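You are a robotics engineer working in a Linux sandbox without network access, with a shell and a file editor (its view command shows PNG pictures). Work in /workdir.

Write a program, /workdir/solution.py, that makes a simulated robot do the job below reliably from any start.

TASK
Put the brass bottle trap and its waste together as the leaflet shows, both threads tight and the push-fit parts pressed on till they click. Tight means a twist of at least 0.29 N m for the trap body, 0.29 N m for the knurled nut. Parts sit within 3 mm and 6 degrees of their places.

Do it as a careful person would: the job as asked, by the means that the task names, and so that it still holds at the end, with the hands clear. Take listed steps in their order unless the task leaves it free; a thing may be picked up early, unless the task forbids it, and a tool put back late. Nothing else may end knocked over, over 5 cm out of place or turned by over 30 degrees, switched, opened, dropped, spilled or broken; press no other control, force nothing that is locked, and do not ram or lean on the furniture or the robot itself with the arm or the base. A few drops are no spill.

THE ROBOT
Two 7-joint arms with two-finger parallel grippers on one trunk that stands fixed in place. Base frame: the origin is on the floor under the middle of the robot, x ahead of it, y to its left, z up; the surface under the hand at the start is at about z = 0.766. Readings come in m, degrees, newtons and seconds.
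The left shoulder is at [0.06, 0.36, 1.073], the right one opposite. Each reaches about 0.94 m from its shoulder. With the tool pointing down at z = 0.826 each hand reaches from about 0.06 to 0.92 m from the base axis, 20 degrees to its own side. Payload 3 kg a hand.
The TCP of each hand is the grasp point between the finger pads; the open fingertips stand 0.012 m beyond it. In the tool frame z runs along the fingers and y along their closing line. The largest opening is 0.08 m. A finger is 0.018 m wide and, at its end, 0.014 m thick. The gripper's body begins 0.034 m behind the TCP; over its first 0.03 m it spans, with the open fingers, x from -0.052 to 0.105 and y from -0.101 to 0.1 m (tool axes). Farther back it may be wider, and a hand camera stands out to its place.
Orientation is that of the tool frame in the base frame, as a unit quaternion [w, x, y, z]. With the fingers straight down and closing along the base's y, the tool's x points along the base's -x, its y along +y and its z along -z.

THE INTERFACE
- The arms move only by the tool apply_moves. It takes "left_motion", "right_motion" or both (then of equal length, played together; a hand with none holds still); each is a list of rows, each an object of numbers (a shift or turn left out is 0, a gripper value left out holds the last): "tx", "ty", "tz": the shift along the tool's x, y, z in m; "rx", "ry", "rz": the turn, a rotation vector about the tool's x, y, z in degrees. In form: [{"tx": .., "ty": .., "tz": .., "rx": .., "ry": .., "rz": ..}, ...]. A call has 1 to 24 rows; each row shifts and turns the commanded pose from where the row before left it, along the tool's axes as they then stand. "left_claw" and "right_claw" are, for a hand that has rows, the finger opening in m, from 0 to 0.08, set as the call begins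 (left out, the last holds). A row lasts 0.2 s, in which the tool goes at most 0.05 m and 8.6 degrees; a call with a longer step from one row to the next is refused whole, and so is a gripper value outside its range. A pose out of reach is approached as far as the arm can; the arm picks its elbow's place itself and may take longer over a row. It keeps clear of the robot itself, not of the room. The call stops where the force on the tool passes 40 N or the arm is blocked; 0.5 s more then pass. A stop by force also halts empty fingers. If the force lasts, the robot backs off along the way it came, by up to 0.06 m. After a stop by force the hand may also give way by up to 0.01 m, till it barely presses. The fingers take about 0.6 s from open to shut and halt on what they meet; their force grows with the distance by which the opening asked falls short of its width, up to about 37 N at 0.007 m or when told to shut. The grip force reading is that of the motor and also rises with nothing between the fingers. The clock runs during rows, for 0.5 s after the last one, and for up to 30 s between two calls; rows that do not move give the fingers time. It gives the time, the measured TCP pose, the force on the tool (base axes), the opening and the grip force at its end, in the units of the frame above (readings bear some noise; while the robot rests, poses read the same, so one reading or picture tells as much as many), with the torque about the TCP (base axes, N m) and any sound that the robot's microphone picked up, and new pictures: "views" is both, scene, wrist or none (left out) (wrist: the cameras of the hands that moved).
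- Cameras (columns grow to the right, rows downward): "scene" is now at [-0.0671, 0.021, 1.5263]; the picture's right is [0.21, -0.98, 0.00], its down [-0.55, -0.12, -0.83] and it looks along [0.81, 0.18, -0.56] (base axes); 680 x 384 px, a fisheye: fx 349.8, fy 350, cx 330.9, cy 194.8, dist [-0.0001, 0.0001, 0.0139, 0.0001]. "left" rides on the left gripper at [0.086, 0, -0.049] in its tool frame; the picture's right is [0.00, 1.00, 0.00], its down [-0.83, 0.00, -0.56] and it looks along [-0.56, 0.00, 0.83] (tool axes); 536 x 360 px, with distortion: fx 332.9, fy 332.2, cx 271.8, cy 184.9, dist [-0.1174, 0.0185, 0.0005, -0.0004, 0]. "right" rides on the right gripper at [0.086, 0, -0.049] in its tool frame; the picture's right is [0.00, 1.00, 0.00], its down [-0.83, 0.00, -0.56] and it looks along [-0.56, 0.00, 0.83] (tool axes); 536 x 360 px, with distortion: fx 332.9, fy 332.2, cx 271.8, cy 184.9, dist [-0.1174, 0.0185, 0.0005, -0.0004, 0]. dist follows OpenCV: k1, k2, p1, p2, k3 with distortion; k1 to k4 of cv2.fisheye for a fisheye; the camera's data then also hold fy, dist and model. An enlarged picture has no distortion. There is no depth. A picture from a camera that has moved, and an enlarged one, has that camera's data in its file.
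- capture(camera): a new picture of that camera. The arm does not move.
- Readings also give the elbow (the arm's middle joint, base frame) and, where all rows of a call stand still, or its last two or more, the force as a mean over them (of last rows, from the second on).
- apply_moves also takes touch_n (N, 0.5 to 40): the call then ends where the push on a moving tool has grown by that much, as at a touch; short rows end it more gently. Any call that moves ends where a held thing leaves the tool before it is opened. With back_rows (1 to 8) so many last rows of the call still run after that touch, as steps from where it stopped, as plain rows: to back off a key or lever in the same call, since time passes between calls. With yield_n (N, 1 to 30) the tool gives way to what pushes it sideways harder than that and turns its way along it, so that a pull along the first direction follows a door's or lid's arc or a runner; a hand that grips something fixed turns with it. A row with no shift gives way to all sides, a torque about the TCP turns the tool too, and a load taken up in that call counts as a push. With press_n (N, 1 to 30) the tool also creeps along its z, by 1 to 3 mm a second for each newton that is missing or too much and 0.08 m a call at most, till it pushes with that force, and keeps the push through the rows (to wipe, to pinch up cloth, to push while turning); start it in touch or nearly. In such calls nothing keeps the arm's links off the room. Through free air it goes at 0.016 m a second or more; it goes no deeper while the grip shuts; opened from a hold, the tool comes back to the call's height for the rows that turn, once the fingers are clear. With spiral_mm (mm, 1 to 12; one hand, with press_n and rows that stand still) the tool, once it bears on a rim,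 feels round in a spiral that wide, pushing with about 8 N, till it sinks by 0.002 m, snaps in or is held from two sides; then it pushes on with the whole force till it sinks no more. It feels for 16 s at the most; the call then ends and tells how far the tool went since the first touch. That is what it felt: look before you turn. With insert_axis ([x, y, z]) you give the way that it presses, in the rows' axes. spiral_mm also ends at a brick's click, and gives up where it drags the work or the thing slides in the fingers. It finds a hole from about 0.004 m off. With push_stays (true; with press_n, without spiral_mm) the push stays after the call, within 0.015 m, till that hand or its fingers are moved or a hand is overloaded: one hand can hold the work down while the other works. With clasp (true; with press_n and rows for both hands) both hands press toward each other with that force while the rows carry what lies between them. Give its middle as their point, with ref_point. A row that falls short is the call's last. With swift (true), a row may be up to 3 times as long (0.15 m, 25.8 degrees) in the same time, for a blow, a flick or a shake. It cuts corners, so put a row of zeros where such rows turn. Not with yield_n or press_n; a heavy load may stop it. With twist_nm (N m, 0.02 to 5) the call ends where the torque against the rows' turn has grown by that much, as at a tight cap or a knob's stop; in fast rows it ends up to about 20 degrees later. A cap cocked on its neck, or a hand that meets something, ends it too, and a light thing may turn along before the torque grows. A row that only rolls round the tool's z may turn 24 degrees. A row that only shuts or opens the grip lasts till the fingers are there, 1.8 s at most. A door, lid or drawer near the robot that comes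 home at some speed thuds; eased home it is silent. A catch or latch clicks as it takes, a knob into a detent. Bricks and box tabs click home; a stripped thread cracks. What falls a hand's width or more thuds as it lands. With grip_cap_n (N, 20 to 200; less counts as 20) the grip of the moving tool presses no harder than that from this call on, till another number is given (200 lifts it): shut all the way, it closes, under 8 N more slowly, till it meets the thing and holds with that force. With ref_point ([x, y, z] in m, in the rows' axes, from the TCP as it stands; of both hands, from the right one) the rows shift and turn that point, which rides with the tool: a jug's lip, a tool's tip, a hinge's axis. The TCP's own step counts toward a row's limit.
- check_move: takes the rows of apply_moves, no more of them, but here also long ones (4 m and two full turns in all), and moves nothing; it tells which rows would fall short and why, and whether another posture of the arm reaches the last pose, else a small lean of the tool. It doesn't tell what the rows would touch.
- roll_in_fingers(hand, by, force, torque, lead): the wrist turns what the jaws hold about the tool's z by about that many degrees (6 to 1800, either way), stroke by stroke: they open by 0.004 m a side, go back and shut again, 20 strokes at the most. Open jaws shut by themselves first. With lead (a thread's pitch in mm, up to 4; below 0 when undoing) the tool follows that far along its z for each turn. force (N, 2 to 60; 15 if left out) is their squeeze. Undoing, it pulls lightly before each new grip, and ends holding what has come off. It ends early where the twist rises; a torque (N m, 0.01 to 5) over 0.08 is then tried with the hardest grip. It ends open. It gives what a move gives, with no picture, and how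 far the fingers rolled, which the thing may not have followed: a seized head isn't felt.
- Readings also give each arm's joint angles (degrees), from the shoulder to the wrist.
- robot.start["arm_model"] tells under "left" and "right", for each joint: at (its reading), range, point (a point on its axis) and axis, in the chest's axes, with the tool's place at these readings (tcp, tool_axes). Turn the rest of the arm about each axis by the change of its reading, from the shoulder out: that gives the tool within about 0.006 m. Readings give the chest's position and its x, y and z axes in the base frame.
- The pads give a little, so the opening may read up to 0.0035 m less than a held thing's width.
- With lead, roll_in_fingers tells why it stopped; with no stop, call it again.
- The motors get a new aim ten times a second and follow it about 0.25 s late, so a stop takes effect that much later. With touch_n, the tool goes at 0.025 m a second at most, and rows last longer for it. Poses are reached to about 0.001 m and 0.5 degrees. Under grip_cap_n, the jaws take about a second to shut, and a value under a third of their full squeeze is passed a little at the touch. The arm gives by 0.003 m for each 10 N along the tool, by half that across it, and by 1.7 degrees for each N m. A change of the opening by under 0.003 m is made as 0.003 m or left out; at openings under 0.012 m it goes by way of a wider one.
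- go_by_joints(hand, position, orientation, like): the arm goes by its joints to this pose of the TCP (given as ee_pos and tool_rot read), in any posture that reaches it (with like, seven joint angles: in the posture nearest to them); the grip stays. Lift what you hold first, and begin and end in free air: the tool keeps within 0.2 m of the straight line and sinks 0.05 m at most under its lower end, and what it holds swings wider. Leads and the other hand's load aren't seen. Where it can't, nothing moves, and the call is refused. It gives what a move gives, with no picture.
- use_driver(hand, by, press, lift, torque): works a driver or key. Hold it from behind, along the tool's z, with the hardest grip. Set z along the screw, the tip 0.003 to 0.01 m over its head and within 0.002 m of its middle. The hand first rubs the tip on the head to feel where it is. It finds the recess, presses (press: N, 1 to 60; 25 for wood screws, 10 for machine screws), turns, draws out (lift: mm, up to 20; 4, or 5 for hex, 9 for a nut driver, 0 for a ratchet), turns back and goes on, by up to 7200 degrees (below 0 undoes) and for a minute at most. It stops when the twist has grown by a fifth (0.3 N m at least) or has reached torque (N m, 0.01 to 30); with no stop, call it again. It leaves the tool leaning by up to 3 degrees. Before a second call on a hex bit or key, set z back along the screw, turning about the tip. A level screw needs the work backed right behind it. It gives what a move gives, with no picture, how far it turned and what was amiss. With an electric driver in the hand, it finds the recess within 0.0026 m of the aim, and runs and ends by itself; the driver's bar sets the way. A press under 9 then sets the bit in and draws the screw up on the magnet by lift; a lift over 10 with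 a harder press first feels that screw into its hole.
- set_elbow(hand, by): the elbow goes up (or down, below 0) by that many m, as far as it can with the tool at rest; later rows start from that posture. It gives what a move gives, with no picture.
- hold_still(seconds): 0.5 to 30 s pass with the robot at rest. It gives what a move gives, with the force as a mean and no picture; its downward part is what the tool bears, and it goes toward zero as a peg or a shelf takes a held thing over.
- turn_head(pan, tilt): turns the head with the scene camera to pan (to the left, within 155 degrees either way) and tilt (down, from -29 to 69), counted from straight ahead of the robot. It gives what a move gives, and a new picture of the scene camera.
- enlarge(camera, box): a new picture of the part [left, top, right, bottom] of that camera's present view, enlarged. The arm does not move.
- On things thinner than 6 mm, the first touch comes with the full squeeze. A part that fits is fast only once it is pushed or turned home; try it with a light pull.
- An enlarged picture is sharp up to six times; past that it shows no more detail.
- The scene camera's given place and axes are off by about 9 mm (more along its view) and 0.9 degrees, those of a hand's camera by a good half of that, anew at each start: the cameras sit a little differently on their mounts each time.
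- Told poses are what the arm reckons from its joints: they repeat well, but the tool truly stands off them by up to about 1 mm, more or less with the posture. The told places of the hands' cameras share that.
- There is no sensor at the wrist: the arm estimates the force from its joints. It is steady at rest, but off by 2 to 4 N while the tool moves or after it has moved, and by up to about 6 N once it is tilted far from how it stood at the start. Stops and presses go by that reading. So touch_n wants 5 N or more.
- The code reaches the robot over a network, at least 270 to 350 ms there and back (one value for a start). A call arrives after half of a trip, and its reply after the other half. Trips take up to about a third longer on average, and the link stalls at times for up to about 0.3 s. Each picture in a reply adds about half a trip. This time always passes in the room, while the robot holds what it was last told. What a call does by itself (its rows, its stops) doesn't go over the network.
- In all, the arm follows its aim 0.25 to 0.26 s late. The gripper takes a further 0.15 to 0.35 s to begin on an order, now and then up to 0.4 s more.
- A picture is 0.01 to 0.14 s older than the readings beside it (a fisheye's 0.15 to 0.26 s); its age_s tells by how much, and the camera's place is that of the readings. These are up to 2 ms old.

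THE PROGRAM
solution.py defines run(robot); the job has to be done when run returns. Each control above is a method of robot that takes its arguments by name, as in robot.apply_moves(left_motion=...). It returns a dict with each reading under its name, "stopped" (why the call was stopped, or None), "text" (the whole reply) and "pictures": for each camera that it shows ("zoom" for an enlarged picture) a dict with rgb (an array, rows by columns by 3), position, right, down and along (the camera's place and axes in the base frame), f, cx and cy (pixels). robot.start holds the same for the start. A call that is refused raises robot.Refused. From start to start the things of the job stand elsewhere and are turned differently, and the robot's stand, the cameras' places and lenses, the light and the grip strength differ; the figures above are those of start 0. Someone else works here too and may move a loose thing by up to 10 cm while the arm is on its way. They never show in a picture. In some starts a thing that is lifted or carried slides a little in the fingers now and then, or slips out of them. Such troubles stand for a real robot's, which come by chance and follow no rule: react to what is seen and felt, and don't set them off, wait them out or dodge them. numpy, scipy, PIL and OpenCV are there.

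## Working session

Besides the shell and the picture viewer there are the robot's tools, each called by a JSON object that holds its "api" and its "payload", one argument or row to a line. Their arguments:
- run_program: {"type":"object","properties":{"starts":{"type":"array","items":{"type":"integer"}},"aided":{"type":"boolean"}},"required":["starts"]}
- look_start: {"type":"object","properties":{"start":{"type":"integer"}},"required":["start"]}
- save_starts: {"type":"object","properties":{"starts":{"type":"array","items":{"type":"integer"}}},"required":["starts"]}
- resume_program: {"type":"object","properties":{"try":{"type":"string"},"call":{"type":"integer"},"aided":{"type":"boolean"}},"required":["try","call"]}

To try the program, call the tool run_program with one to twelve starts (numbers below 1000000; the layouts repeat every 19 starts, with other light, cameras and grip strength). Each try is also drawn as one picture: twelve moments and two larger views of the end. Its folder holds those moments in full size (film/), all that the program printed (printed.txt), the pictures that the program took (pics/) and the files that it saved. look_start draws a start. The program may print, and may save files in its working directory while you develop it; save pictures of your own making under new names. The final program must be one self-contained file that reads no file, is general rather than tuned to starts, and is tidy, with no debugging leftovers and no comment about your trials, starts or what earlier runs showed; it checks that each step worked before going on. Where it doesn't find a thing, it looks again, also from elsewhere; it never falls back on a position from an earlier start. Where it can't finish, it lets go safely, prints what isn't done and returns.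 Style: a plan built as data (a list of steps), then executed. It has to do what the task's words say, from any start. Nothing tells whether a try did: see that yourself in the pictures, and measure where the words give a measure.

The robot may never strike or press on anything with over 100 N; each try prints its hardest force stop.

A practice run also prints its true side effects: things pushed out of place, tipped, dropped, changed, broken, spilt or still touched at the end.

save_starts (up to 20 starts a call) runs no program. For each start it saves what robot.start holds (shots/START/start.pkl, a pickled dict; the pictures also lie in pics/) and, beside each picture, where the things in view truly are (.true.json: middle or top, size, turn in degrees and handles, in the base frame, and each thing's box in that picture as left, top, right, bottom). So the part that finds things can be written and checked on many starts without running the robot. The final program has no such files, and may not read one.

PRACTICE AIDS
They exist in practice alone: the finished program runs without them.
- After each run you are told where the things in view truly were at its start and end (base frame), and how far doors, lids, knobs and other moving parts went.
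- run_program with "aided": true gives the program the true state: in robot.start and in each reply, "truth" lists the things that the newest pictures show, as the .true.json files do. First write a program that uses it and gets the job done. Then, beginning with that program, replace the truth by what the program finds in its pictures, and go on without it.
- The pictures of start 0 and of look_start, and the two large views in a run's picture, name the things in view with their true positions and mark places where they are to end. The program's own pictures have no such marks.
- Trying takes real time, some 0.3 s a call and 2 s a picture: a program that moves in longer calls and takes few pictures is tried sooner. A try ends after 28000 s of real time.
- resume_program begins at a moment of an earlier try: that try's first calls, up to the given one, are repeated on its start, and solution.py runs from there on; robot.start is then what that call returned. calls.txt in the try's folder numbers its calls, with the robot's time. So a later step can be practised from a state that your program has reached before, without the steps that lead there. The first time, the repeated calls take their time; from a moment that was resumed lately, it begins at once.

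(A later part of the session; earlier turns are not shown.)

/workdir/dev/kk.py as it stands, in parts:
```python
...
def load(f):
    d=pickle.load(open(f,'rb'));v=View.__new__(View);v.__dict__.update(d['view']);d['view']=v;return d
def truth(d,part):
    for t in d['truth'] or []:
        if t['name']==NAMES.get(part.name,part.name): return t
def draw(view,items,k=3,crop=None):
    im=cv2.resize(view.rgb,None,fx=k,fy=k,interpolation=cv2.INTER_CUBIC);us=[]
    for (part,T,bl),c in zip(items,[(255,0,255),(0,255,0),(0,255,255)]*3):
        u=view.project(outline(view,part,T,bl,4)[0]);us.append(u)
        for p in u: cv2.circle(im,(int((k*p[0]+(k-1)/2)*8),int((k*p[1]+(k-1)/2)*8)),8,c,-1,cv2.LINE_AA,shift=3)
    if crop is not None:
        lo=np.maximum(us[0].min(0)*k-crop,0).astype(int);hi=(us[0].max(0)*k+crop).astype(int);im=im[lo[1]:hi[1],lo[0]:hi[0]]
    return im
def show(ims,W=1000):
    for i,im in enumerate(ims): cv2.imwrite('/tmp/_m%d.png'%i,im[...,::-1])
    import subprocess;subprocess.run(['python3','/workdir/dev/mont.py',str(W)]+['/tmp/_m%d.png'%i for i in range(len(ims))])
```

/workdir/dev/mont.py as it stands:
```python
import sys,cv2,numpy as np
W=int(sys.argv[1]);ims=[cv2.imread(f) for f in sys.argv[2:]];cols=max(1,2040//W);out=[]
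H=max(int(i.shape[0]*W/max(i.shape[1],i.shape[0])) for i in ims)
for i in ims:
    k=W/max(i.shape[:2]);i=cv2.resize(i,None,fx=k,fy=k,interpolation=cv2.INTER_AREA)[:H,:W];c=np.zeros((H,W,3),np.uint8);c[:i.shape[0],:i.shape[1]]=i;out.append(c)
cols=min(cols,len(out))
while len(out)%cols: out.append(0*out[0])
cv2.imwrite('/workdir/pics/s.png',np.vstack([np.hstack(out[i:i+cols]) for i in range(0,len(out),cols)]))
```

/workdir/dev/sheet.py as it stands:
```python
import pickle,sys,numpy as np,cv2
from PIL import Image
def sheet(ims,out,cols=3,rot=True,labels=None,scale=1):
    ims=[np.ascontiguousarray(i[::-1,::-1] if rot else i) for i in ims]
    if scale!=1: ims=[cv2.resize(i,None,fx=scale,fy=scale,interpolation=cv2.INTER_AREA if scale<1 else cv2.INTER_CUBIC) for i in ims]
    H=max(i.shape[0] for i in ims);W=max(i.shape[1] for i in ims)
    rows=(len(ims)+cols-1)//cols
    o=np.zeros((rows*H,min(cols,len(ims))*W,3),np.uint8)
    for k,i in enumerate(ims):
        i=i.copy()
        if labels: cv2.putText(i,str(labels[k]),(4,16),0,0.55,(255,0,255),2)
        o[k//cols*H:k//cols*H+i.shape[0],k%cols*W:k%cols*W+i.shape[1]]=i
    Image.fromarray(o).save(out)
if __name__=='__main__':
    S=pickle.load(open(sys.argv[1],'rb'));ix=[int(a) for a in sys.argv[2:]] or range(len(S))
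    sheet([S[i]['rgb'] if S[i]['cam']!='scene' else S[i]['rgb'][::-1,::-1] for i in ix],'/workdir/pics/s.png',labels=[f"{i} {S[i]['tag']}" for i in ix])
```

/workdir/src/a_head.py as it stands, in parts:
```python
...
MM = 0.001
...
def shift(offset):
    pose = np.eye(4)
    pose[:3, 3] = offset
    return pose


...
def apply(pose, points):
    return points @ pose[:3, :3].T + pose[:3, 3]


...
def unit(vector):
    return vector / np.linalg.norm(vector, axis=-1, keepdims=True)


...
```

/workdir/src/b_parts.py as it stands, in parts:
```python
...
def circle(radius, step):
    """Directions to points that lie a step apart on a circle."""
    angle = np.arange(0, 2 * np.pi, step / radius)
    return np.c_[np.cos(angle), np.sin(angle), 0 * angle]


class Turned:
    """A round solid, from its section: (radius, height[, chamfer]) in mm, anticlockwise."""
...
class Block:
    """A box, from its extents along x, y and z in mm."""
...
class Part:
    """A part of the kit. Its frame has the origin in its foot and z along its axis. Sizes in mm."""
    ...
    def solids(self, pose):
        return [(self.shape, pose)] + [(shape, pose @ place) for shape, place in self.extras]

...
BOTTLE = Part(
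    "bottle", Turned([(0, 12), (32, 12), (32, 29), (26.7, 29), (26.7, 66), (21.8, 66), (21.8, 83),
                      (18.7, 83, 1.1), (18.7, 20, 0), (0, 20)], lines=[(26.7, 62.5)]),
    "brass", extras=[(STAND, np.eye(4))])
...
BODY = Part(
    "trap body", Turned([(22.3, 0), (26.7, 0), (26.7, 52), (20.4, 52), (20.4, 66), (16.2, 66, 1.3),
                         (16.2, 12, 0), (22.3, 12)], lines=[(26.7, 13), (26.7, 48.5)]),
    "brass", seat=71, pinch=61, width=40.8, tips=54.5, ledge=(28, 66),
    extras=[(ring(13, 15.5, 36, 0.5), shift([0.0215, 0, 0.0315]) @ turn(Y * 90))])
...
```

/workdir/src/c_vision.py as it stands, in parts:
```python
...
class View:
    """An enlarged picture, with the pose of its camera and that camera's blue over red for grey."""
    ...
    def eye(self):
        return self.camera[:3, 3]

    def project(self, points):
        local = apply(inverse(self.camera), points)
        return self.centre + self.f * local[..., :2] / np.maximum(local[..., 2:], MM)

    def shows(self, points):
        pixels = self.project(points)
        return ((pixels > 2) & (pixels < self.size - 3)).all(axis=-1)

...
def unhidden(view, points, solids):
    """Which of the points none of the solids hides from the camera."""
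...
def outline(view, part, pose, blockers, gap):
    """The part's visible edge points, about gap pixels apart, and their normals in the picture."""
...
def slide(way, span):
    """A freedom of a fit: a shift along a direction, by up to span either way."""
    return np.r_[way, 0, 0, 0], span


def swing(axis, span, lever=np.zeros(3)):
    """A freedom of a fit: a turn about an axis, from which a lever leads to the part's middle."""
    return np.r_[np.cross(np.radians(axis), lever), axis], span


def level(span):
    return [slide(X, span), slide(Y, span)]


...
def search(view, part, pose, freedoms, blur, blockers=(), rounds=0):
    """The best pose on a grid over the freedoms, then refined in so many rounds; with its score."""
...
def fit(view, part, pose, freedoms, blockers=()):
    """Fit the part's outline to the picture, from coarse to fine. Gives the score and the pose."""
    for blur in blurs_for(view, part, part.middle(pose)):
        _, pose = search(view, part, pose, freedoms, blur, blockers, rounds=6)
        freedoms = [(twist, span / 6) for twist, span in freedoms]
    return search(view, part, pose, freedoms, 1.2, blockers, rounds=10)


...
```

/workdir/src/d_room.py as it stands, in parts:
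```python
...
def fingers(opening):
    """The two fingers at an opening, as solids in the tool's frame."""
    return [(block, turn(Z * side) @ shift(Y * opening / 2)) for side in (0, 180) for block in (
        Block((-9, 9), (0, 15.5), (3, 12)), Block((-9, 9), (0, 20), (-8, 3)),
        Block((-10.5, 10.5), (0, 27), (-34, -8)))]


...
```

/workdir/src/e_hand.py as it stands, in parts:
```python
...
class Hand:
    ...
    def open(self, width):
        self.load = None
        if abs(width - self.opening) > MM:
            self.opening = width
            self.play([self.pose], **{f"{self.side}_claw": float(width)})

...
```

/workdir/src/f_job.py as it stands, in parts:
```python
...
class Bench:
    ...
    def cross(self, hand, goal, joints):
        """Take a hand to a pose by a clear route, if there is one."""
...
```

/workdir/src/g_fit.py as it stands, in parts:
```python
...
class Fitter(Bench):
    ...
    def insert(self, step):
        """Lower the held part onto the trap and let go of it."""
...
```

```bash
cd /workdir; cat > /tmp/t2.py <<'E'
import sys;sys.path.insert(0,'/workdir/dev')
from kk import *
for run in ('017_start9','017_start1'):
    fs=sorted(glob.glob('/workdir/runs/%s/k*_examine.pkl'%run))[2:4]
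    ds=[load(f) for f in fs];kit=ds[0]['state']['kit'];t=truth(ds[0],BODY)
    for zoff in (-2,-1,0,1,2,3):
        out=[]
        for d in ds:
            T=d['result'].copy();T[2,3]=kit[2,3]+(zoff)*MM
            bl=[(s,d['state']['tool']@p) for s,p in fingers(d['state']['width'])]
            s,T=fit(d['view'],BODY,T,level(.003)+[swing(Z,3)],bl);out.append((round(s,3),(T[:2,3]*1e3-np.array(t['centre'][:2])*1e3-[0,15.5])))
        print(run,'kit',kit[:3,3]*1e3,'zoff',zoff,out)
d=load('/workdir/runs/017_start9/k0045_lineup.pkl');v=d['view'];kit=d['after']['kit']
a=draw(v,[(replace(BOTTLE,extras=()),kit,[])],4,40)
u=v.project(outline(v,replace(BOTTLE,extras=()),kit,[],4)[0]);lo=np.maximum(u.min(0)-10,0).astype(int);hi=(u.max(0)+10).astype(int)
raw=cv2.resize(v.rgb[lo[1]:hi[1],lo[0]:hi[0]],None,fx=4,fy=4,interpolation=cv2.INTER_CUBIC)
show([a,raw],1000)
E
python3 /tmp/t2.py
```

```text
017_start9 kit [683.95  74.3  775.2 ] zoff -2 [(0.553, array([ 2.06, -1.3 ])), (0.529, array([ 3.11, -1.74]))]
017_start9 kit [683.95  74.3  775.2 ] zoff -1 [(0.595, array([ 2.01, -1.16])), (0.57, array([ 1.51, -0.41]))]
017_start9 kit [683.95  74.3  775.2 ] zoff 0 [(0.615, array([ 1.68, -0.64])), (0.584, array([1.17, 0.18]))]
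017_start9 kit [683.95  74.3  775.2 ] zoff 1 [(0.625, array([ 1.22, -0.27])), (0.59, array([ 1.5 , -0.13]))]
017_start9 kit [683.95  74.3  775.2 ] zoff 2 [(0.632, array([0.66, 0.14])), (0.588, array([0.48, 1.1 ]))]
017_start9 kit [683.95  74.3  775.2 ] zoff 3 [(0.629, array([0.18, 0.52])), (0.547, array([-0.  ,  1.42]))]
017_start1 kit [581.83  75.91 774.9 ] zoff -2 [(0.598, array([ 0.41, -0.01])), (0.589, array([0.94, 0.11]))]
017_start1 kit [581.83  75.91 774.9 ] zoff -1 [(0.619, array([0.02, 0.22])), (0.624, array([0.2 , 0.43]))]
017_start1 kit [581.83  75.91 774.9 ] zoff 0 [(0.627, array([-0.49,  0.56])), (0.622, array([-0.43,  0.81]))]
017_start1 kit [581.83  75.91 774.9 ] zoff 1 [(0.627, array([-1.28,  1.08])), (0.59, array([-1.09,  1.21]))]
017_start1 kit [581.83  75.91 774.9 ] zoff 2 [(0.619, array([-1.61,  1.37])), (0.557, array([-2.58,  1.58]))]
017_start1 kit [581.83  75.91 774.9 ] zoff 3 [(0.601, array([-2.03,  1.6 ])), (0.517, array([-2.31,  1.57]))]
```

View /workdir/pics/s.png

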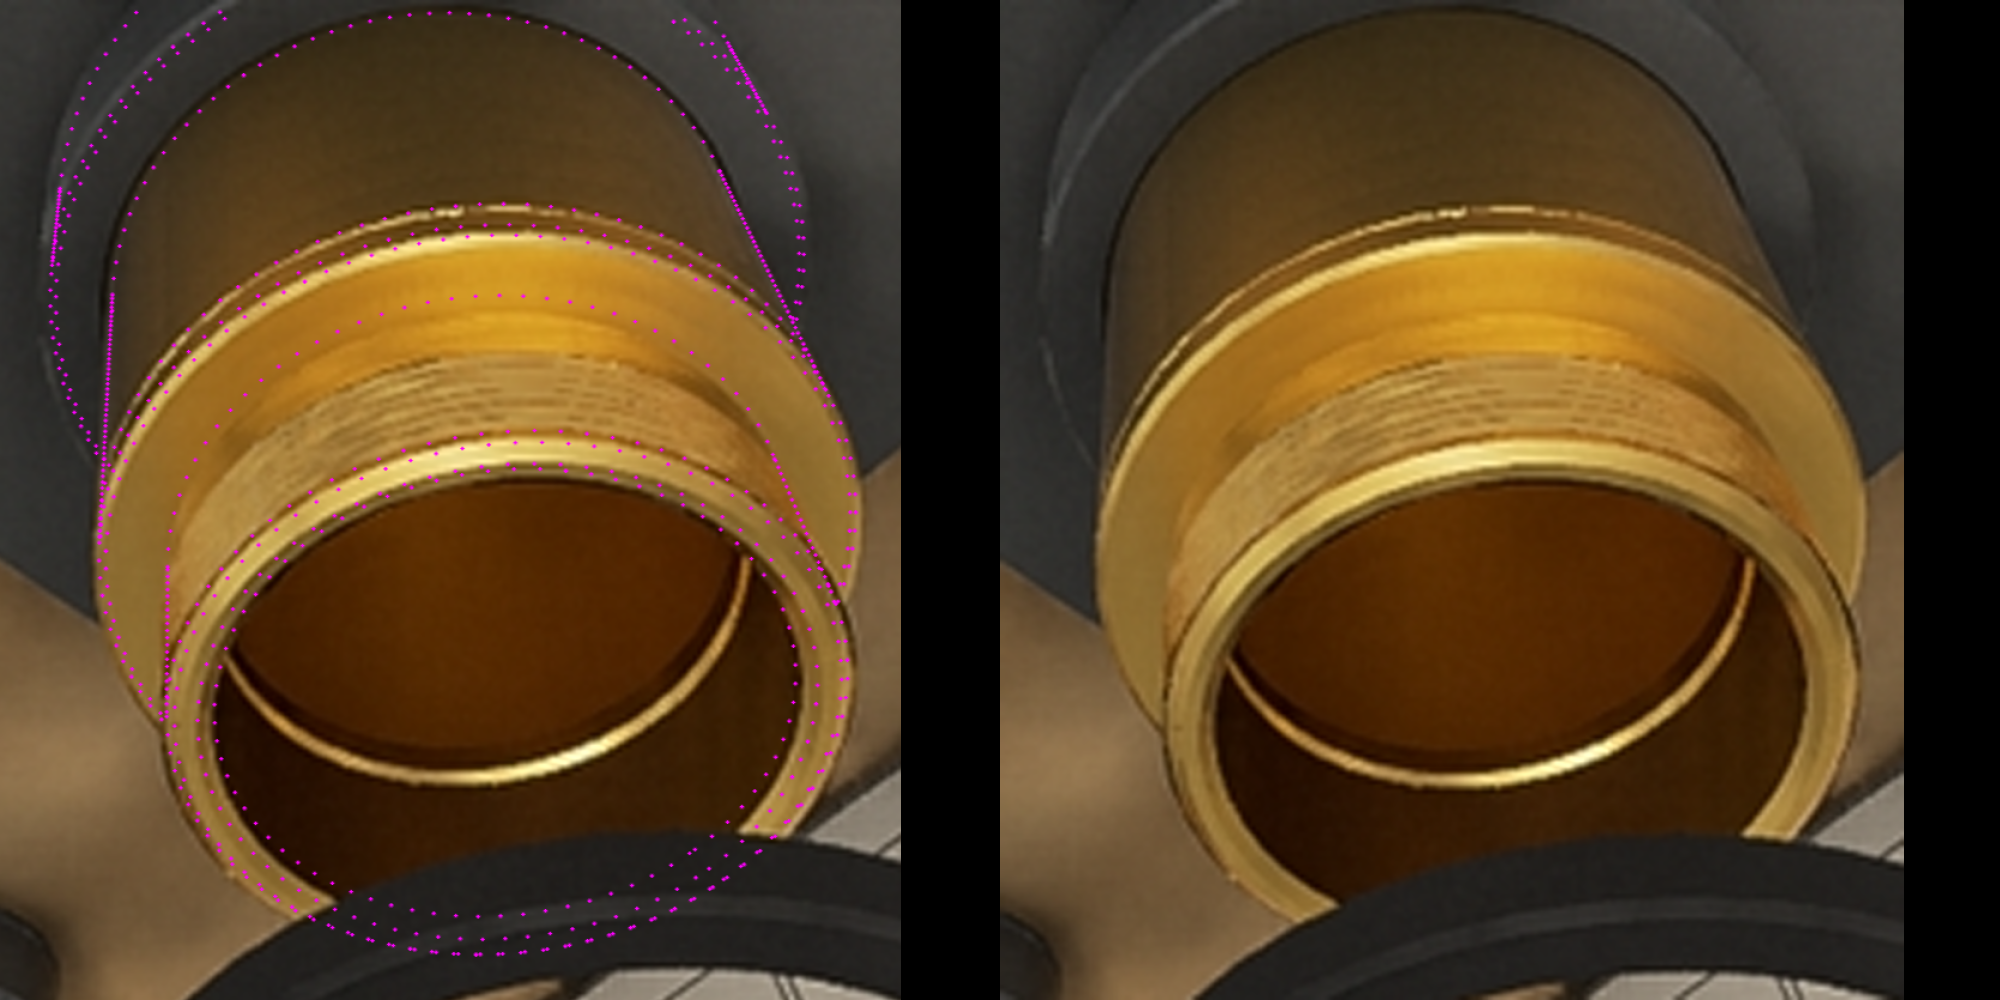

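```bash
cd /workdir; python3 - <<'E'
import pickle
d=pickle.load(open('runs/017_start0/k0030_survey.pkl','rb'))
for t in d['truth']: print(t)
E
ls runs/017_start0/pics/*true* | head -3; ls dev
```

```text
{'name': 'black seal', 'centre': [0.528, 0.26, 0.785], 'size': [0.053, 0.053, 0.005], 'yaw': -90.0, 'tilt': 0, 'foot_top_z': [0.783, 0.788]}
{'name': 'inlet tube', 'centre': [0.758, 0.235, 0.83], 'size': [0.031, 0.031, 0.11], 'yaw': -90.0, 'tilt': 0, 'foot_top_z': [0.775, 0.885]}
{'name': 'blue washer', 'centre': [0.605, 0.27, 0.786], 'size': [0.039, 0.039, 0.007], 'yaw': -90.0, 'tilt': 0, 'foot_top_z': [0.783, 0.79]}
{'name': 'white seal', 'centre': [0.533, -0.09, 0.786], 'size': [0.057, 0.057, 0.006], 'yaw': -90.0, 'tilt': 0, 'foot_top_z': [0.783, 0.789]}
{'name': 'hair catcher', 'centre': [0.618, 0.01, 0.793], 'size': [0.026, 0.026, 0.036], 'yaw': -90.0, 'tilt': 0, 'foot_top_z': [0.775, 0.811]}
{'name': 'trap body', 'centre': [0.683, 0.274, 0.808], 'size': [0.084, 0.053, 0.066], 'yaw': -90.0, 'tilt': 0, 'foot_top_z': [0.775, 0.841]}
{'name': 'knurled nut', 'centre': [0.62, -0.065, 0.784], 'size': [0.049, 0.049, 0.019], 'yaw': -90.0, 'tilt': 0, 'foot_top_z': [0.775, 0.794]}
{'name': 'waste body', 'centre': [0.533, 0.0, 0.8], 'size': [0.057, 0.057, 0.05], 'yaw': -90.0, 'tilt': 0, 'foot_top_z': [0.775, 0.825]}
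{'name': 'waste flange', 'centre': [0.533, -0.18, 0.784], 'size': [0.057, 0.057, 0.018], 'yaw': -90.0, 'tilt': 0, 'foot_top_z': [0.775, 0.793]}
{'name': 'waste dome', 'centre': [0.62, -0.155, 0.783], 'size': [0.054, 0.054, 0.017], 'yaw': -90.0, 'tilt': 0, 'foot_top_z': [0.775, 0.792]}
{'name': 'wad of toilet paper', 'centre': [0.53, 0.388, 0.783], 'size': [0.052, 0.038, 0.037], 'yaw': 8.0, 'tilt': 9, 'foot_top_z': [0.761, 0.806]}
{'name': 'toothbrush', 'centre': [0.52, 0.53, 0.774], 'size': [0.19, 0.015, 0.017], 'yaw': 92.0, 'tilt': 0, 'foot_top_z': [0.766, 0.783], 'handles': [[0.521, 0.492, 0.77]]}
{'name': 'lid', 'centre': [0.6, 0.46, 0.814], 'size': [0.072, 0.072, 0.01], 'yaw': -90.0, 'tilt': 0, 'foot_top_z': [0.809, 0.819]}
{'name': 'face cream jar', 'centre': [0.6, 0.46, 0.791], 'size': [0.064, 0.064, 0.049], 'yaw': -90.0, 'tilt': 0, 'foot_top_z': [0.766, 0.815]}
{'name': 'wad of toilet paper', 'centre': [0.624, 0.378, 0.785], 'size': [0.047, 0.046, 0.04], 'yaw': 121.0, 'tilt': 19, 'foot_top_z': [0.758, 0.812]}
boss.py
cal0.pkl
cal16.pkl
devlib.py
e1.py
e2.py
e3.py
e4.py
e5.py
ed.py
hook.py
kin.py
kin2.py
kk.py
lg.sh
log.txt
meas.py
meas2.py
mock.py
mont.py
room.py
sheet.py
side.py
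t_body.py
t_cal.py
t_col.py
t_kin.py
t_mockbody.py
t_park.py
t_plan.py
t_plan2.py
t_scan.py
top.py
vis0.pyls: cannot access 'runs/017_start0/pics/*true*': No such file or directory
```

```bash
cd /workdir; cat dev/meas2.py | head -50; cat dev/t_cal.py | head -50; cat runs/017_start9/pics/005_zoom.json; ls runs/017_start9/pics | head -60 | tr '\n' ' '
```

```text
from meas import *
def edges(pic,P,T,rng):
    u=project(pic,P);t=project(pic,P+1e-4*T)-u;t/=np.linalg.norm(t,axis=1)[:,None];n=np.c_[-t[:,1],t[:,0]]
    img=cv2.GaussianBlur(pic['rgb'].astype(np.float32),(0,0),1.0)
    s=np.arange(-rng,rng+.1,0.5);q=u[:,None]+s[None,:,None]*n[:,None]
    v=np.stack([map_coordinates(img[...,c],[q[...,1],q[...,0]],order=1,cval=np.nan) for c in range(3)],-1)
    g=np.linalg.norm(np.gradient(v,axis=1),axis=2);ok=np.isfinite(g).all(1);g=np.nan_to_num(g)
    k=g.argmax(1);return ok&(g.max(1)>3),u+s[k][:,None]*n,n
def cal(items,names):
    x=np.r_[np.zeros(6),[v for v in names.values()]];keys=list(names)
    def pts(x,it):
        i,part,r,z,half=it;g=lambda v:x[6+keys.index(v)] if isinstance(v,str) else v
        d=S[i]['position'][:2]-POS[part];a0=np.arctan2(d[1],d[0]);a=a0+np.radians(np.linspace(*half,40))
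        return circ(POS[part],g(r),g(z),a),np.c_[-np.sin(a),np.cos(a),0*a]
    for rng in (45,30,20,10,6,4,3,3):
        E=[edges(corr(S[it[0]],x[:6]),*pts(x,it),rng) for it in items]
        def res(x):
            return np.concatenate([((project(corr(S[it[0]],x[:6]),pts(x,it)[0])-q)*n).sum(1)[ok] for it,(ok,q,n) in zip(items,E)])
        r=least_squares(res,x,loss='cauchy',f_scale=max(rng/5,1));x=r.x
    print(x[:6].round(2),dict(zip(keys,x[6:].round(2))),np.median(abs(r.fun)))
    out=[]
    for i in sorted({it[0] for it in items}):
        im=S[i]['rgb'].copy()
        for it in items:
            if it[0]==i:
                for u in project(corr(S[i],x[:6]),pts(x,it)[0]): cv2.circle(im,(int(u[0]*8),int(u[1]*8)),10,(255,0,0),-1,shift=3)
        out.append(im)
    return x[:6],out
far=(110,250);near=(-70,70);al=(0,360)
c1,o1=cal([(i,'white','ro',13.5,far) for i in(1,8)]+[(i,'white','ri',13.8,near) for i in (1,8,15)]+[(i,'white','ro',8.4,near) for i in(1,15)]+
  [(i,'dome','rd','zd',far) for i in(6,)]+[(i,'flange','ro','zf',far) for i in(5,12)]+[(i,'waste','ro','zw',far) for i in(4,11)],dict(ro=28.5,ri=20,rd=27,zd=13,zf=17.5,zw=44))
c2,o2=cal([(i,'black','ro',12.5,far) for i in(32,38)]+[(i,'black','ri',12.8,near) for i in (32,38,43)]+[(i,'black','ro',8.4,near) for i in(32,43)]+
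 [(i,'blue','rb',14.5,far) for i in(33,39,44)]+[(i,'blue','rbi',14.8,near) for i in (33,39)]+[(i,'blue','rb',8.4,near) for i in(33,)],dict(ro=26.5,ri=21.5,rb=19.5,rbi=16))
sheet(o1+o2,'pics/s.png',cols=5,scale=0.6)
pickle.dump({'right':c1,'left':c2},open('dev/cal0.pkl','wb'))
from t_scan import *
from sheet import sheet
np.set_printoptions(precision=1,suppress=True,linewidth=200)
BB={0:(.583,.125),2:(.583,.125),1:(.583,.075),10:(.583,.075),3:(.583,-.025),5:(.683,.025),12:(.683,.125),7:(.583,.025),14:(.633,.075),9:(.683,.075)}
def sight(v,part,pose,span): return slide(unit(part.middle(pose)-v.eye),span)
def cal(pics,B,verbose=True):
    C=np.eye(4);pose=shift([*B,.775])@shift([.004,-.006,0])
    for span in (.02,.004):
        s=[];sc=[]
        for p in pics:
            v=View(p,C);a,f=fit(v,BOTTLE,pose,level(span)+[sight(v,BOTTLE,pose,span*.7)]);sc.append(a)
            s.append((v.told,apply(inverse(v.camera),apply(f,Z*.07))))
        C,pt,err=calibrate(s,apply(pose,Z*.07));pose=shift(pt-Z*.07)
        dz=.775-pose[2,3];pose[2,3]=.775;C=shift(v.told[:3,:3].T@(Z*dz))@C
    if verbose: print('cal',C[:3,3]*1e3,rotation_of(C).round(2).tolist(),'B',(pose[:2,3]-B)*1e3,'dz %.1f err %.2f'%(dz*1e3,err*1e3),np.round(sc,2).tolist())
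    return C
if __name__=='__main__':
  CAL={}
  for s in sys.argv[1:]:
    S=pickle.load(open(f'/workdir/runs/016_start{s}/shots.pkl','rb'));B=np.array(BB[int(s)]);print('start',s)
    for h in('left','right'):
        pics=[p for p in S if p['tag']=='cal' and p['cam']==h]
        if not pics: continue
        t0=time.time();C=CAL[int(s),h]=cal(pics,B)
        for p in S:
            if p['cam']==h and p['tag'] in PARTS:
                part=PARTS[p['tag']];t=[t for t in p['truth'] if t['name']==p['tag']][0];c=np.array(t['centre'][:2])+[0,.0155]*np.array(part is BODY)
                if t['tilt']>5: continue
                v=View(p,C);p0=shift([*c,.775+part.pedestal*MM])@turn(Z*-90)
                a,f=fit(v,part,shift([.003,.004,0])@p0,level(.015));b,g=fit(v,part,f,level(.002)+[sight(v,part,f,.006)])
                col=colour_of(v,part,f)
                print('  %-13s %.2f'%(p['tag'],a),(f-p0)[:2,3]*1e3,'free %.2f'%b,(g-p0)[:3,3]*1e3,'b/r %.2f g/r %.2f br %.2f'%(col[0][2]/col[0][0],col[0][1]/col[0][0],col[0][0]/col[1]))
  pickle.dump(CAL,open('/workdir/dev/cal16.pkl','wb'))
000_left.json 000_left.png 000_right.json 000_right.png 000_scene.json 000_scene.png 003_scene.json 003_scene.png 004_zoom.json 004_zoom.png 007_zoom.json 007_zoom.png 009_zoom.json 009_zoom.png 012_zoom.json 012_zoom.png 014_zoom.json 014_zoom.png 018_zoom.json 018_zoom.png 021_zoom.json 021_zoom.png 023_zoom.json 023_zoom.png 026_zoom.json 026_zoom.png 037_scene.json 037_scene.png 038_zoom.json 038_zoom.png 039_zoom.json 039_zoom.png 040_zoom.json 040_zoom.png 041_zoom.json 041_zoom.png 045_zoom.json 045_zoom.png 047_zoom.json 047_zoom.png 056_zoom.json 056_zoom.png 062_zoom.json 062_zoom.png 066_zoom.json 066_zoom.png 072_zoom.json 072_zoom.png 075_zoom.json 075_zoom.png 081_zoom.json 081_zoom.png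 085_zoom.json 085_zoom.png 087_zoom.json 087_zoom.png 095_zoom.json 095_zoom.png 101_zoom.json 101_zoom.png cat: runs/017_start9/pics/005_zoom.json: No such file or directory
```

```bash
cd /workdir; cat > dev/tomo.py <<'E'
from kk import *
import json,os
def cal_views(run):
    """the 8 calibration views of a run with their corrections"""
    fs=sorted(glob.glob('/workdir/runs/%s/pics/*_zoom.json'%run));st=pickle.load(open('/workdir/runs/%s/step02.pkl'%run,'rb'));out=[]
    for i,f in enumerate(fs[1:9]):
        j=json.load(open(f));j['rgb']=cv2.imread(f[:-4]+'png')[...,::-1].copy()
        if 'along' not in j: j['along']=j.get('look',j.get('forward'))
        out.append(View(j,st['corr'][1 if i<4 else 0],1))
    return out,st['state']['kit']
def tomo(items,rs,zs,shape_of,hide=True):
    """mean edge strength on circles (r,z); items: (view,pose,blockers)"""
    num=np.zeros((len(zs),len(rs)));den=num.copy()+1e-9
    a=np.arange(0,360,4.);ways=np.c_[np.cos(np.radians(a)),np.sin(np.radians(a)),0*a];tang=np.cross(Z,ways)
    for v,T,bl in items:
        im=cv2.GaussianBlur(v.rgb.astype(np.float32),(0,0),1.0);gx,gy=cv2.Sobel(im,-1,1,0)/8,cv2.Sobel(im,-1,0,1)/8
        for j,z in enumerate(zs):
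            P=apply(T,(rs[:,None,None]*ways+Z*z)*MM);u=v.project(P).astype(np.float32);t=v.project(P+1e-4*tang@T[:3,:3].T)-u;n=unit(t[...,::-1]*[-1,1])
            g=np.linalg.norm(cv2.remap(gx,u[...,0],u[...,1],1)*n[...,:1]+cv2.remap(gy,u[...,0],u[...,1],1)*n[...,1:],axis=2);g=g/(g+8)
            Q=P.reshape(-1,3);ok=v.shows(Q)
            if hide:
                Q2=Q+unit(v.eye-Q)*0.0022;ok[ok]=unhidden(v,Q2[ok],bl)
            ok=ok.reshape(g.shape);num[j]+=(g*ok).sum(1);den[j]+=ok.sum(1)
    return num/den*(den>15*len(items)/2)
def picture(m,rs,zs,part,k=24):
    m=np.clip((m-np.percentile(m[m>0],20))/(m.max()-np.percentile(m[m>0],20)),0,1);d=rs[1]-rs[0]
    im=cv2.applyColorMap((255*m[::-1]).astype(np.uint8),cv2.COLORMAP_INFERNO);im=cv2.resize(im,None,fx=k*d,fy=k*d,interpolation=cv2.INTER_CUBIC)
    px=lambda r,z:(int((r-rs[0]+d/2)*k),int((zs[-1]-z+d/2)*k))
    for c in part.shape.circles: cv2.circle(im,px(*(c/MM)),3,(0,255,0),-1)
    for z in range(int(zs[0])+1,int(zs[-1])+1):
        if z%2==0: cv2.putText(im,str(z),(0,px(0,z)[1]+4),0,.4,(255,255,255),1);cv2.line(im,(22,px(0,z)[1]),(30,px(0,z)[1]),(255,255,255))
    for r in range(int(rs[0])+1,int(rs[-1])+1):
        cv2.line(im,(px(r,0)[0],0),(px(r,0)[0],6),(255,255,255))
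        if r%2==0: cv2.putText(im,str(r),(px(r,0)[0]-8,20),0,.4,(255,255,255),1)
    return im[...,::-1]
if __name__=='__main__':
    items=[]
    for s in (0,1,2,9):
        vs,kit=cal_views('017_start%d'%s)
        for v in vs[1:4]+vs[5:]:
            sc,T=fit(v,BOTTLE,kit,level(.003)+[slide(unit(kit[:3,3]-v.eye),.002)]);print(s,round(sc,2),(T-kit)[:3,3]*1e3);items.append((v,T,BOTTLE.solids(T)))
    ims=[]
    for rs,zs in ((np.arange(15,30,.2),np.arange(58,88,.2)),(np.arange(23,38,.2),np.arange(8,38,.2))):
        ims.append(picture(tomo(items,rs,zs,None),rs,zs,BOTTLE,32))
    cv2.imwrite('/workdir/pics/s.png',np.hstack(ims)[...,::-1])
E
cat runs/017_start9/pics/004_zoom.json; cd dev; time python3 tomo.py
```

```text
{"position": [-0.0767, 0.0001, 1.5034], "right": [0.0013, -1.0, 0.0], "down": [-0.7433, -0.001, -0.669], "along": [0.669, 0.0009, -0.7433], "f": 658.9, "cx": 339.6, "cy": 341.8, "age_s": 0.222}
Still running in the background as job /tmp/bash_jobs.1000/9c1c2691d675 (pid 5381).
```

View /workdir/pics/s.png

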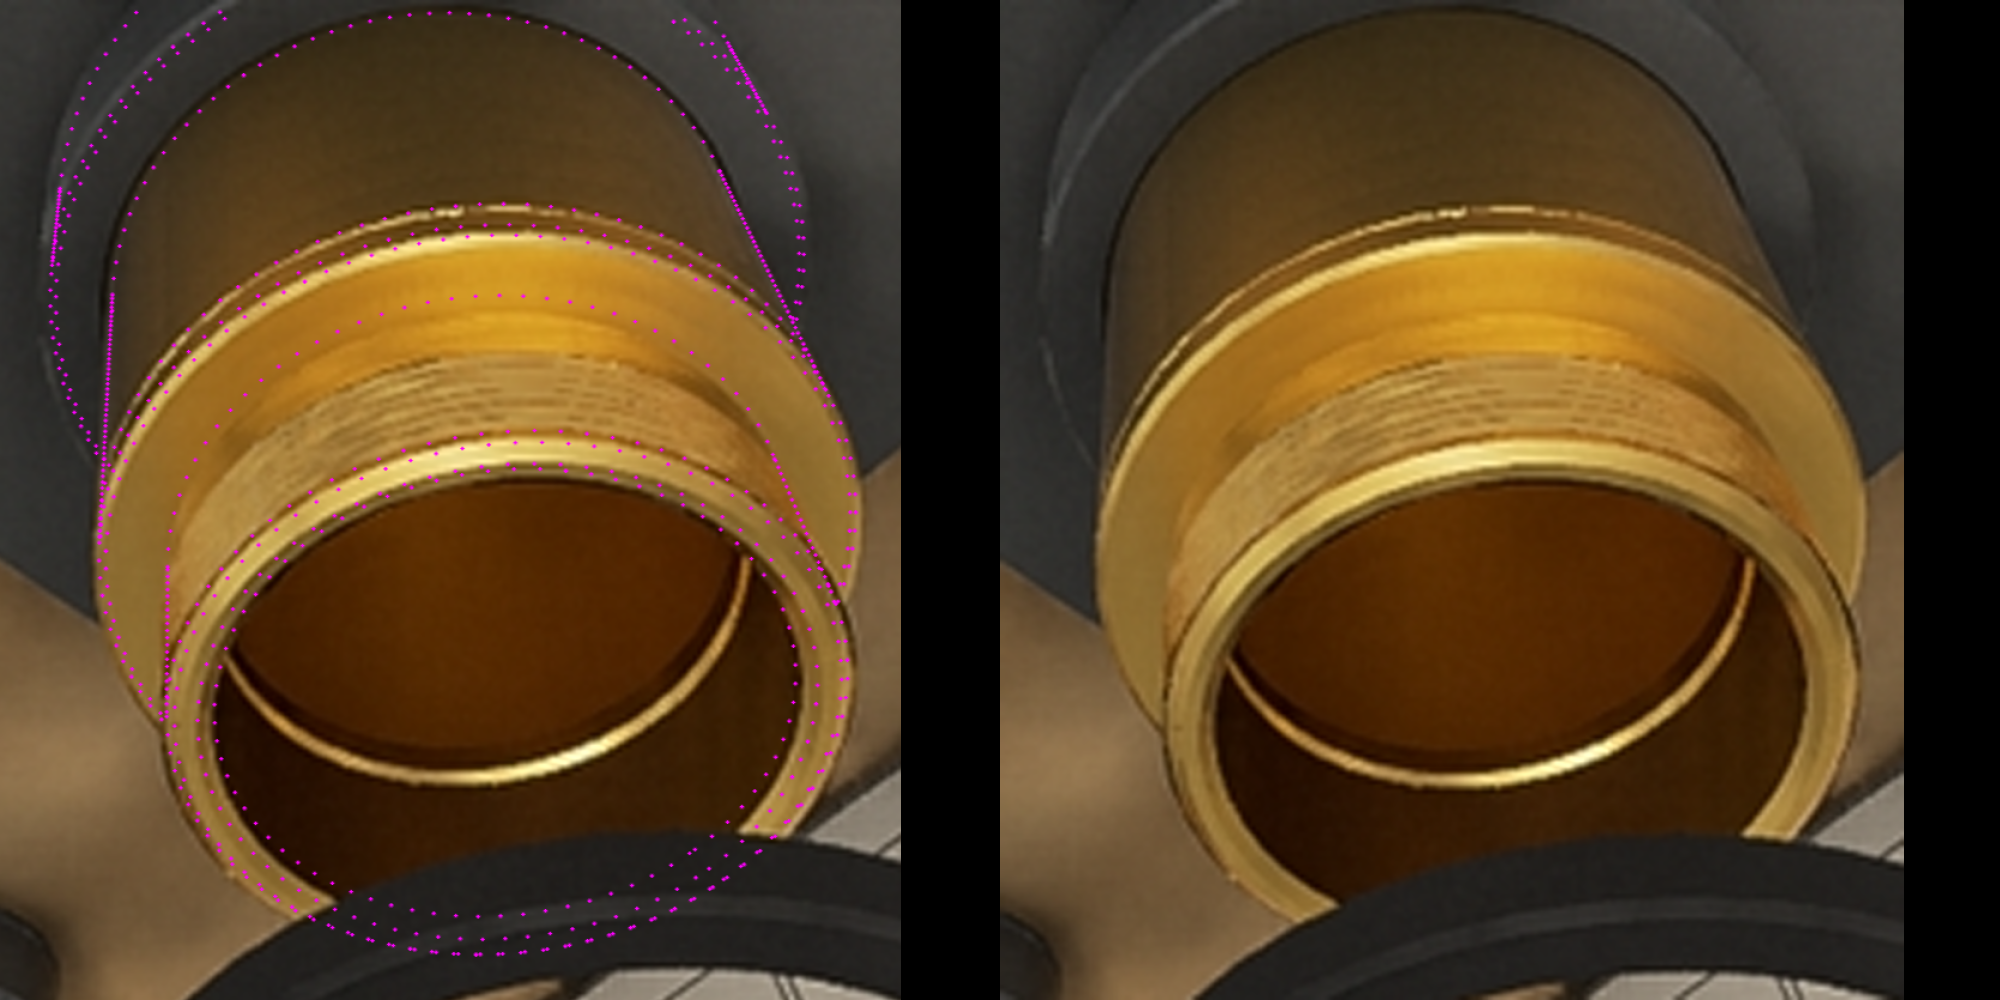

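```bash
cd /workdir/dev; cat /tmp/bash_jobs.1000/9c1c2691d675/stdout | tail -26; kill -- -$(cat /tmp/bash_jobs.1000/9c1c2691d675/pid); python3 - <<'E'
s=open('tomo.py').read()
s=s.replace("""            if hide:
                Q2=Q+unit(v.eye-Q)*0.0022;ok[ok]=unhidden(v,Q2[ok],bl)
            ok=ok.reshape(g.shape);""","""            if j%5==0:
                Q2=P[2::5,::2].reshape(-1,3);Q2=Q2+unit(v.eye-Q2)*0.0022;vis=unhidden(v,Q2,bl).reshape(-1,45).repeat(5,0).repeat(2,1);vis=np.resize(vis,g.shape)
            ok=ok.reshape(g.shape)&vis;""").replace("BOTTLE.solids(T)))","BOTTLE.solids(T)[:1]))")
open('tomo.py','w').write(s)
E
time timeout 500 python3 tomo.py
```

```text
{"position": [-0.0767, 0.0001, 1.5034], "right": [0.0013, -1.0, 0.0], "down": [-0.7433, -0.001, -0.669], "along": [0.669, 0.0009, -0.7433], "f": 658.9, "cx": 339.6, "cy": 341.8, "age_s": 0.222}0 0.59 [-1.44 -0.57  2.11]
0 0.6 [-0.95 -1.72  0.93]
0 0.58 [-1.21 -1.17  1.59]
0 0.58 [-0.52  0.57  0.81]
0 0.6 [-0.58 -0.72  0.94]
0 0.59 [-0.89 -0.06  1.58]
1 0.59 [1.25 0.03 0.82]
1 0.6 [ 1.59 -0.34 -0.28]
1 0.58 [ 1.57 -0.43 -0.09]
1 0.58 [ 0.53 -0.56 -1.05]
1 0.64 [0.2  0.22 0.03]
1 0.6 [-0.11 -0.01 -0.6 ]
2 0.6 [-0.92 -0.28  0.12]
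2 0.59 [-0.8  -0.48  0.02]
2 0.6 [-0.86 -0.57  0.78]
2 0.55 [-0.56  0.64  1.11]
2 0.56 [-0.36 -0.55  0.84]
2 0.56 [-0.88  0.01  1.62]
9 0.61 [-2.12  1.55  0.71]
9 0.59 [-1.9   2.05 -0.82]
9 0.59 [-2.02  1.41 -0.31]
9 0.6 [-0.01  0.31  0.2 ]
9 0.61 [-0.15 -0.22  0.58]
9 0.63 [-0.32 -0.18  0.3 ]
real	1m10.182s
user	1m6.153s
sys	0m2.976s
```

View /workdir/pics/s.png

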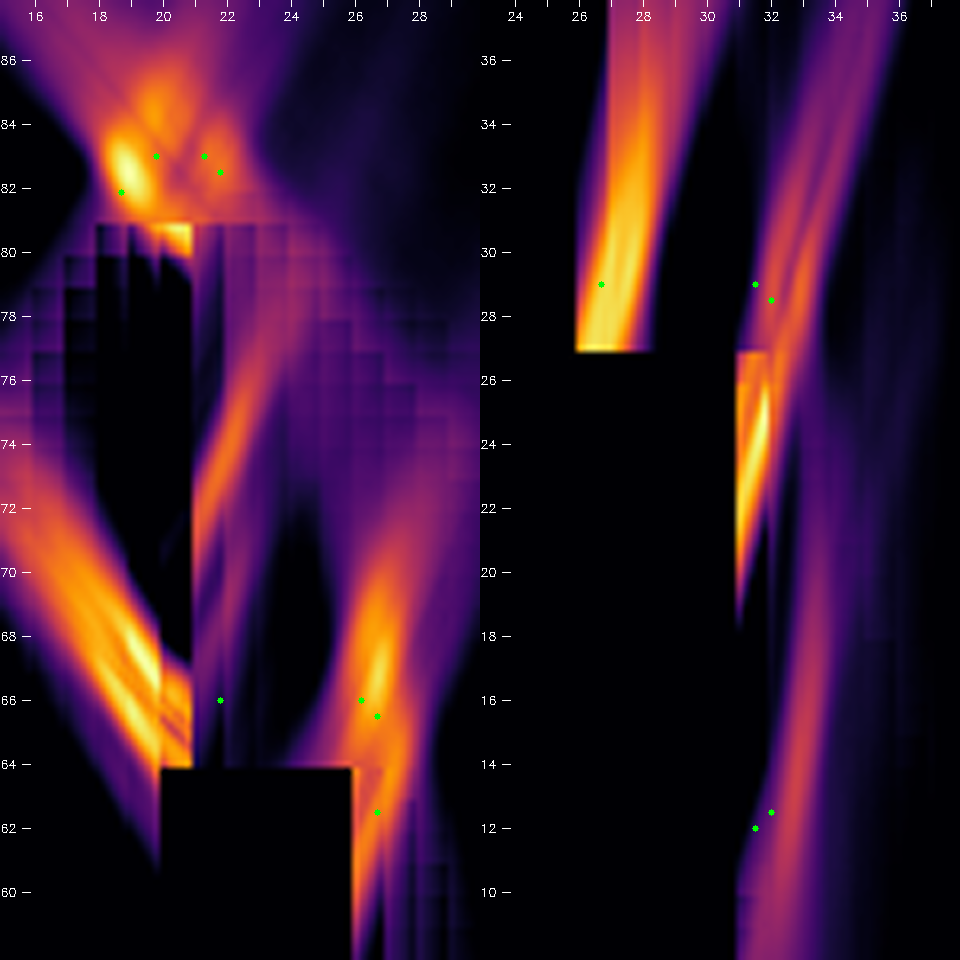

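```bash
cd /workdir/dev; cat > t_model.py <<'E'
from tomo import *
import time
items=[]
for s in (0,1,2,9):
    vs,kit=cal_views('017_start%d'%s)
    for v in (vs[1],vs[3],vs[6],vs[7]):
        top=Part('t',Turned([(0,50,0),(26.7,50,0),(26.7,66),(21.8,66),(21.8,83),(18.7,83,1.1),(18.7,52,0),(0,52)]),'brass')
        sc,T=fit(v,BOTTLE,kit,level(.003)+[slide(unit(kit[:3,3]-v.eye),.002)]);items.append([v,shift(Z*.0008)@T])
P=dict(rr=32.7,rz=27.5,sz=12,sw=55,line=62.5,sh=66,core=21,th=72.5,ro=21.8,ri=18.7,ch=1.1,il=66,co=.5,cs=.5)
def model(p):
    return Part("bottle",Turned([(0,p['sz']),(p['rr'],p['sz'],0),(p['rr'],p['rz']),(26.7,p['rz']),(26.7,p['sh'],p['cs']),(p['core'],p['sh']),(p['core'],p['th']),(p['ro'],p['th'],0),(p['ro'],83,p['co']),(p['ri'],83,p['ch']),(p['ri'],20,0),(0,20)],lines=[(26.7,p['line']),(p['ri'],p['il'])]),'brass',extras=[(Block((-p['sw'],p['sw']),(-p['sw'],p['sw']),(0,p['sz'])),np.eye(4))])
def score(p,keep=False):
    m=model(p);out=[]
    for it in items:
        sc,T=search(it[0],m,it[1],level(.0004)+[slide(unit(it[1][:3,3]-it[0].eye),.0006)],1.2,rounds=7);out.append(sc)
        if keep: it[1]=T
    return np.mean(out)
best=score(P,True);best=score(P,True);print(best,flush=True)
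STEP=dict(rr=.4,rz=1,sz=.8,sw=.4,line=.6,sh=.5,core=.4,th=.7,ro=.2,ri=.2,ch=.25,il=.7,co=.25,cs=.25)
for k in (1,.5):
    for n,d in STEP.items():
        for sg in (1,-1):
            moved=False
            while True:
                Q=dict(P);Q[n]=round(P[n]+sg*d*k,2)
                if Q[n]<=0: break
                s=score(Q)
                if s>best+1e-4: P,best,moved=Q,s,True
                else: break
            if moved: break
        print(n,P[n],round(best,4),flush=True)
    best=score(P,True);print(P,best)
E
time timeout 570 python3 t_model.py
```

```text
0.6280196973264053
rr 32.7 0.628
rz 26.5 0.6303
sz 9.6 0.6443
sw 55 0.6443
line 61.9 0.6457
sh 66.5 0.6466
core 21.4 0.6468
th 72.5 0.6468
ro 21.8 0.6468
ri 18.7 0.6468
ch 0.1 0.6585
il 66 0.6585
co 0.25 0.6592
cs 0.25 0.6644
{'rr': 32.7, 'rz': 26.5, 'sz': 9.6, 'sw': 55, 'line': 61.9, 'sh': 66.5, 'core': 21.4, 'th': 72.5, 'ro': 21.8, 'ri': 18.7, 'ch': 0.1, 'il': 66, 'co': 0.25, 'cs': 0.25} 0.6644014213948387
rr 32.7 0.6644
rz 27.0 0.6649
sz 10.4 0.6677
sw 54.8 0.668
line 62.2 0.6682
sh 66.5 0.6682
core 21.0 0.6697
th 73.2 0.6716
ro 21.7 0.6726
ri 18.8 0.6729
ch 0.1 0.6729
il 66 0.6729
co 0.25 0.6729
cs 0.12 0.675
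{'rr': 32.7, 'rz': 27.0, 'sz': 10.4, 'sw': 54.8, 'line': 62.2, 'sh': 66.5, 'core': 21.0, 'th': 73.2, 'ro': 21.7, 'ri': 18.8, 'ch': 0.1, 'il': 66, 'co': 0.25, 'cs': 0.12} 0.6750327265860174
real	2m6.046s
user	1m42.652s
sys	0m23.410s
```

```bash
cd /workdir/dev; sed -i -e 's/^P=dict.*/P=dict(rr=32.7,rz=26.5,sz=10,sw=55,line=61.8,sh=66,core=21,th=72.5,ro=21.7,ri=18.8,ch=1.0,il=65.5,co=.5,cs=.5)/' -e 's/^STEP=.*/STEP=dict(rr=.3,rz=.8,sz=.6,sw=.3,line=.5,sh=.4,core=.4,th=.6,ro=.2,ri=.2,il=.6)/' t_model.py; cat >> t_model.py <<'E'
m=model(P);show([draw(items[i][0],[(m,items[i][1],[])],3,20) for i in (2,3,14,15)],1000)
E
time timeout 570 python3 t_model.py | grep rr
```

```text
rr 32.7 0.6487
{'rr': 32.7, 'rz': 26.5, 'sz': 9.4, 'sw': 55, 'line': 61.8, 'sh': 66.4, 'core': 21, 'th': 72.5, 'ro': 21.7, 'ri': 18.8, 'ch': 1.0, 'il': 65.5, 'co': 0.5, 'cs': 0.5} 0.6499223271409877
rr 32.55 0.6503
{'rr': 32.55, 'rz': 26.5, 'sz': 9.7, 'sw': 54.85, 'line': 61.8, 'sh': 66.4, 'core': 21, 'th': 72.5, 'ro': 21.6, 'ri': 18.8, 'ch': 1.0, 'il': 65.2, 'co': 0.5, 'cs': 0.5} 0.651366383060137
real	1m48.621s
user	1m26.050s
sys	0m19.664s
```

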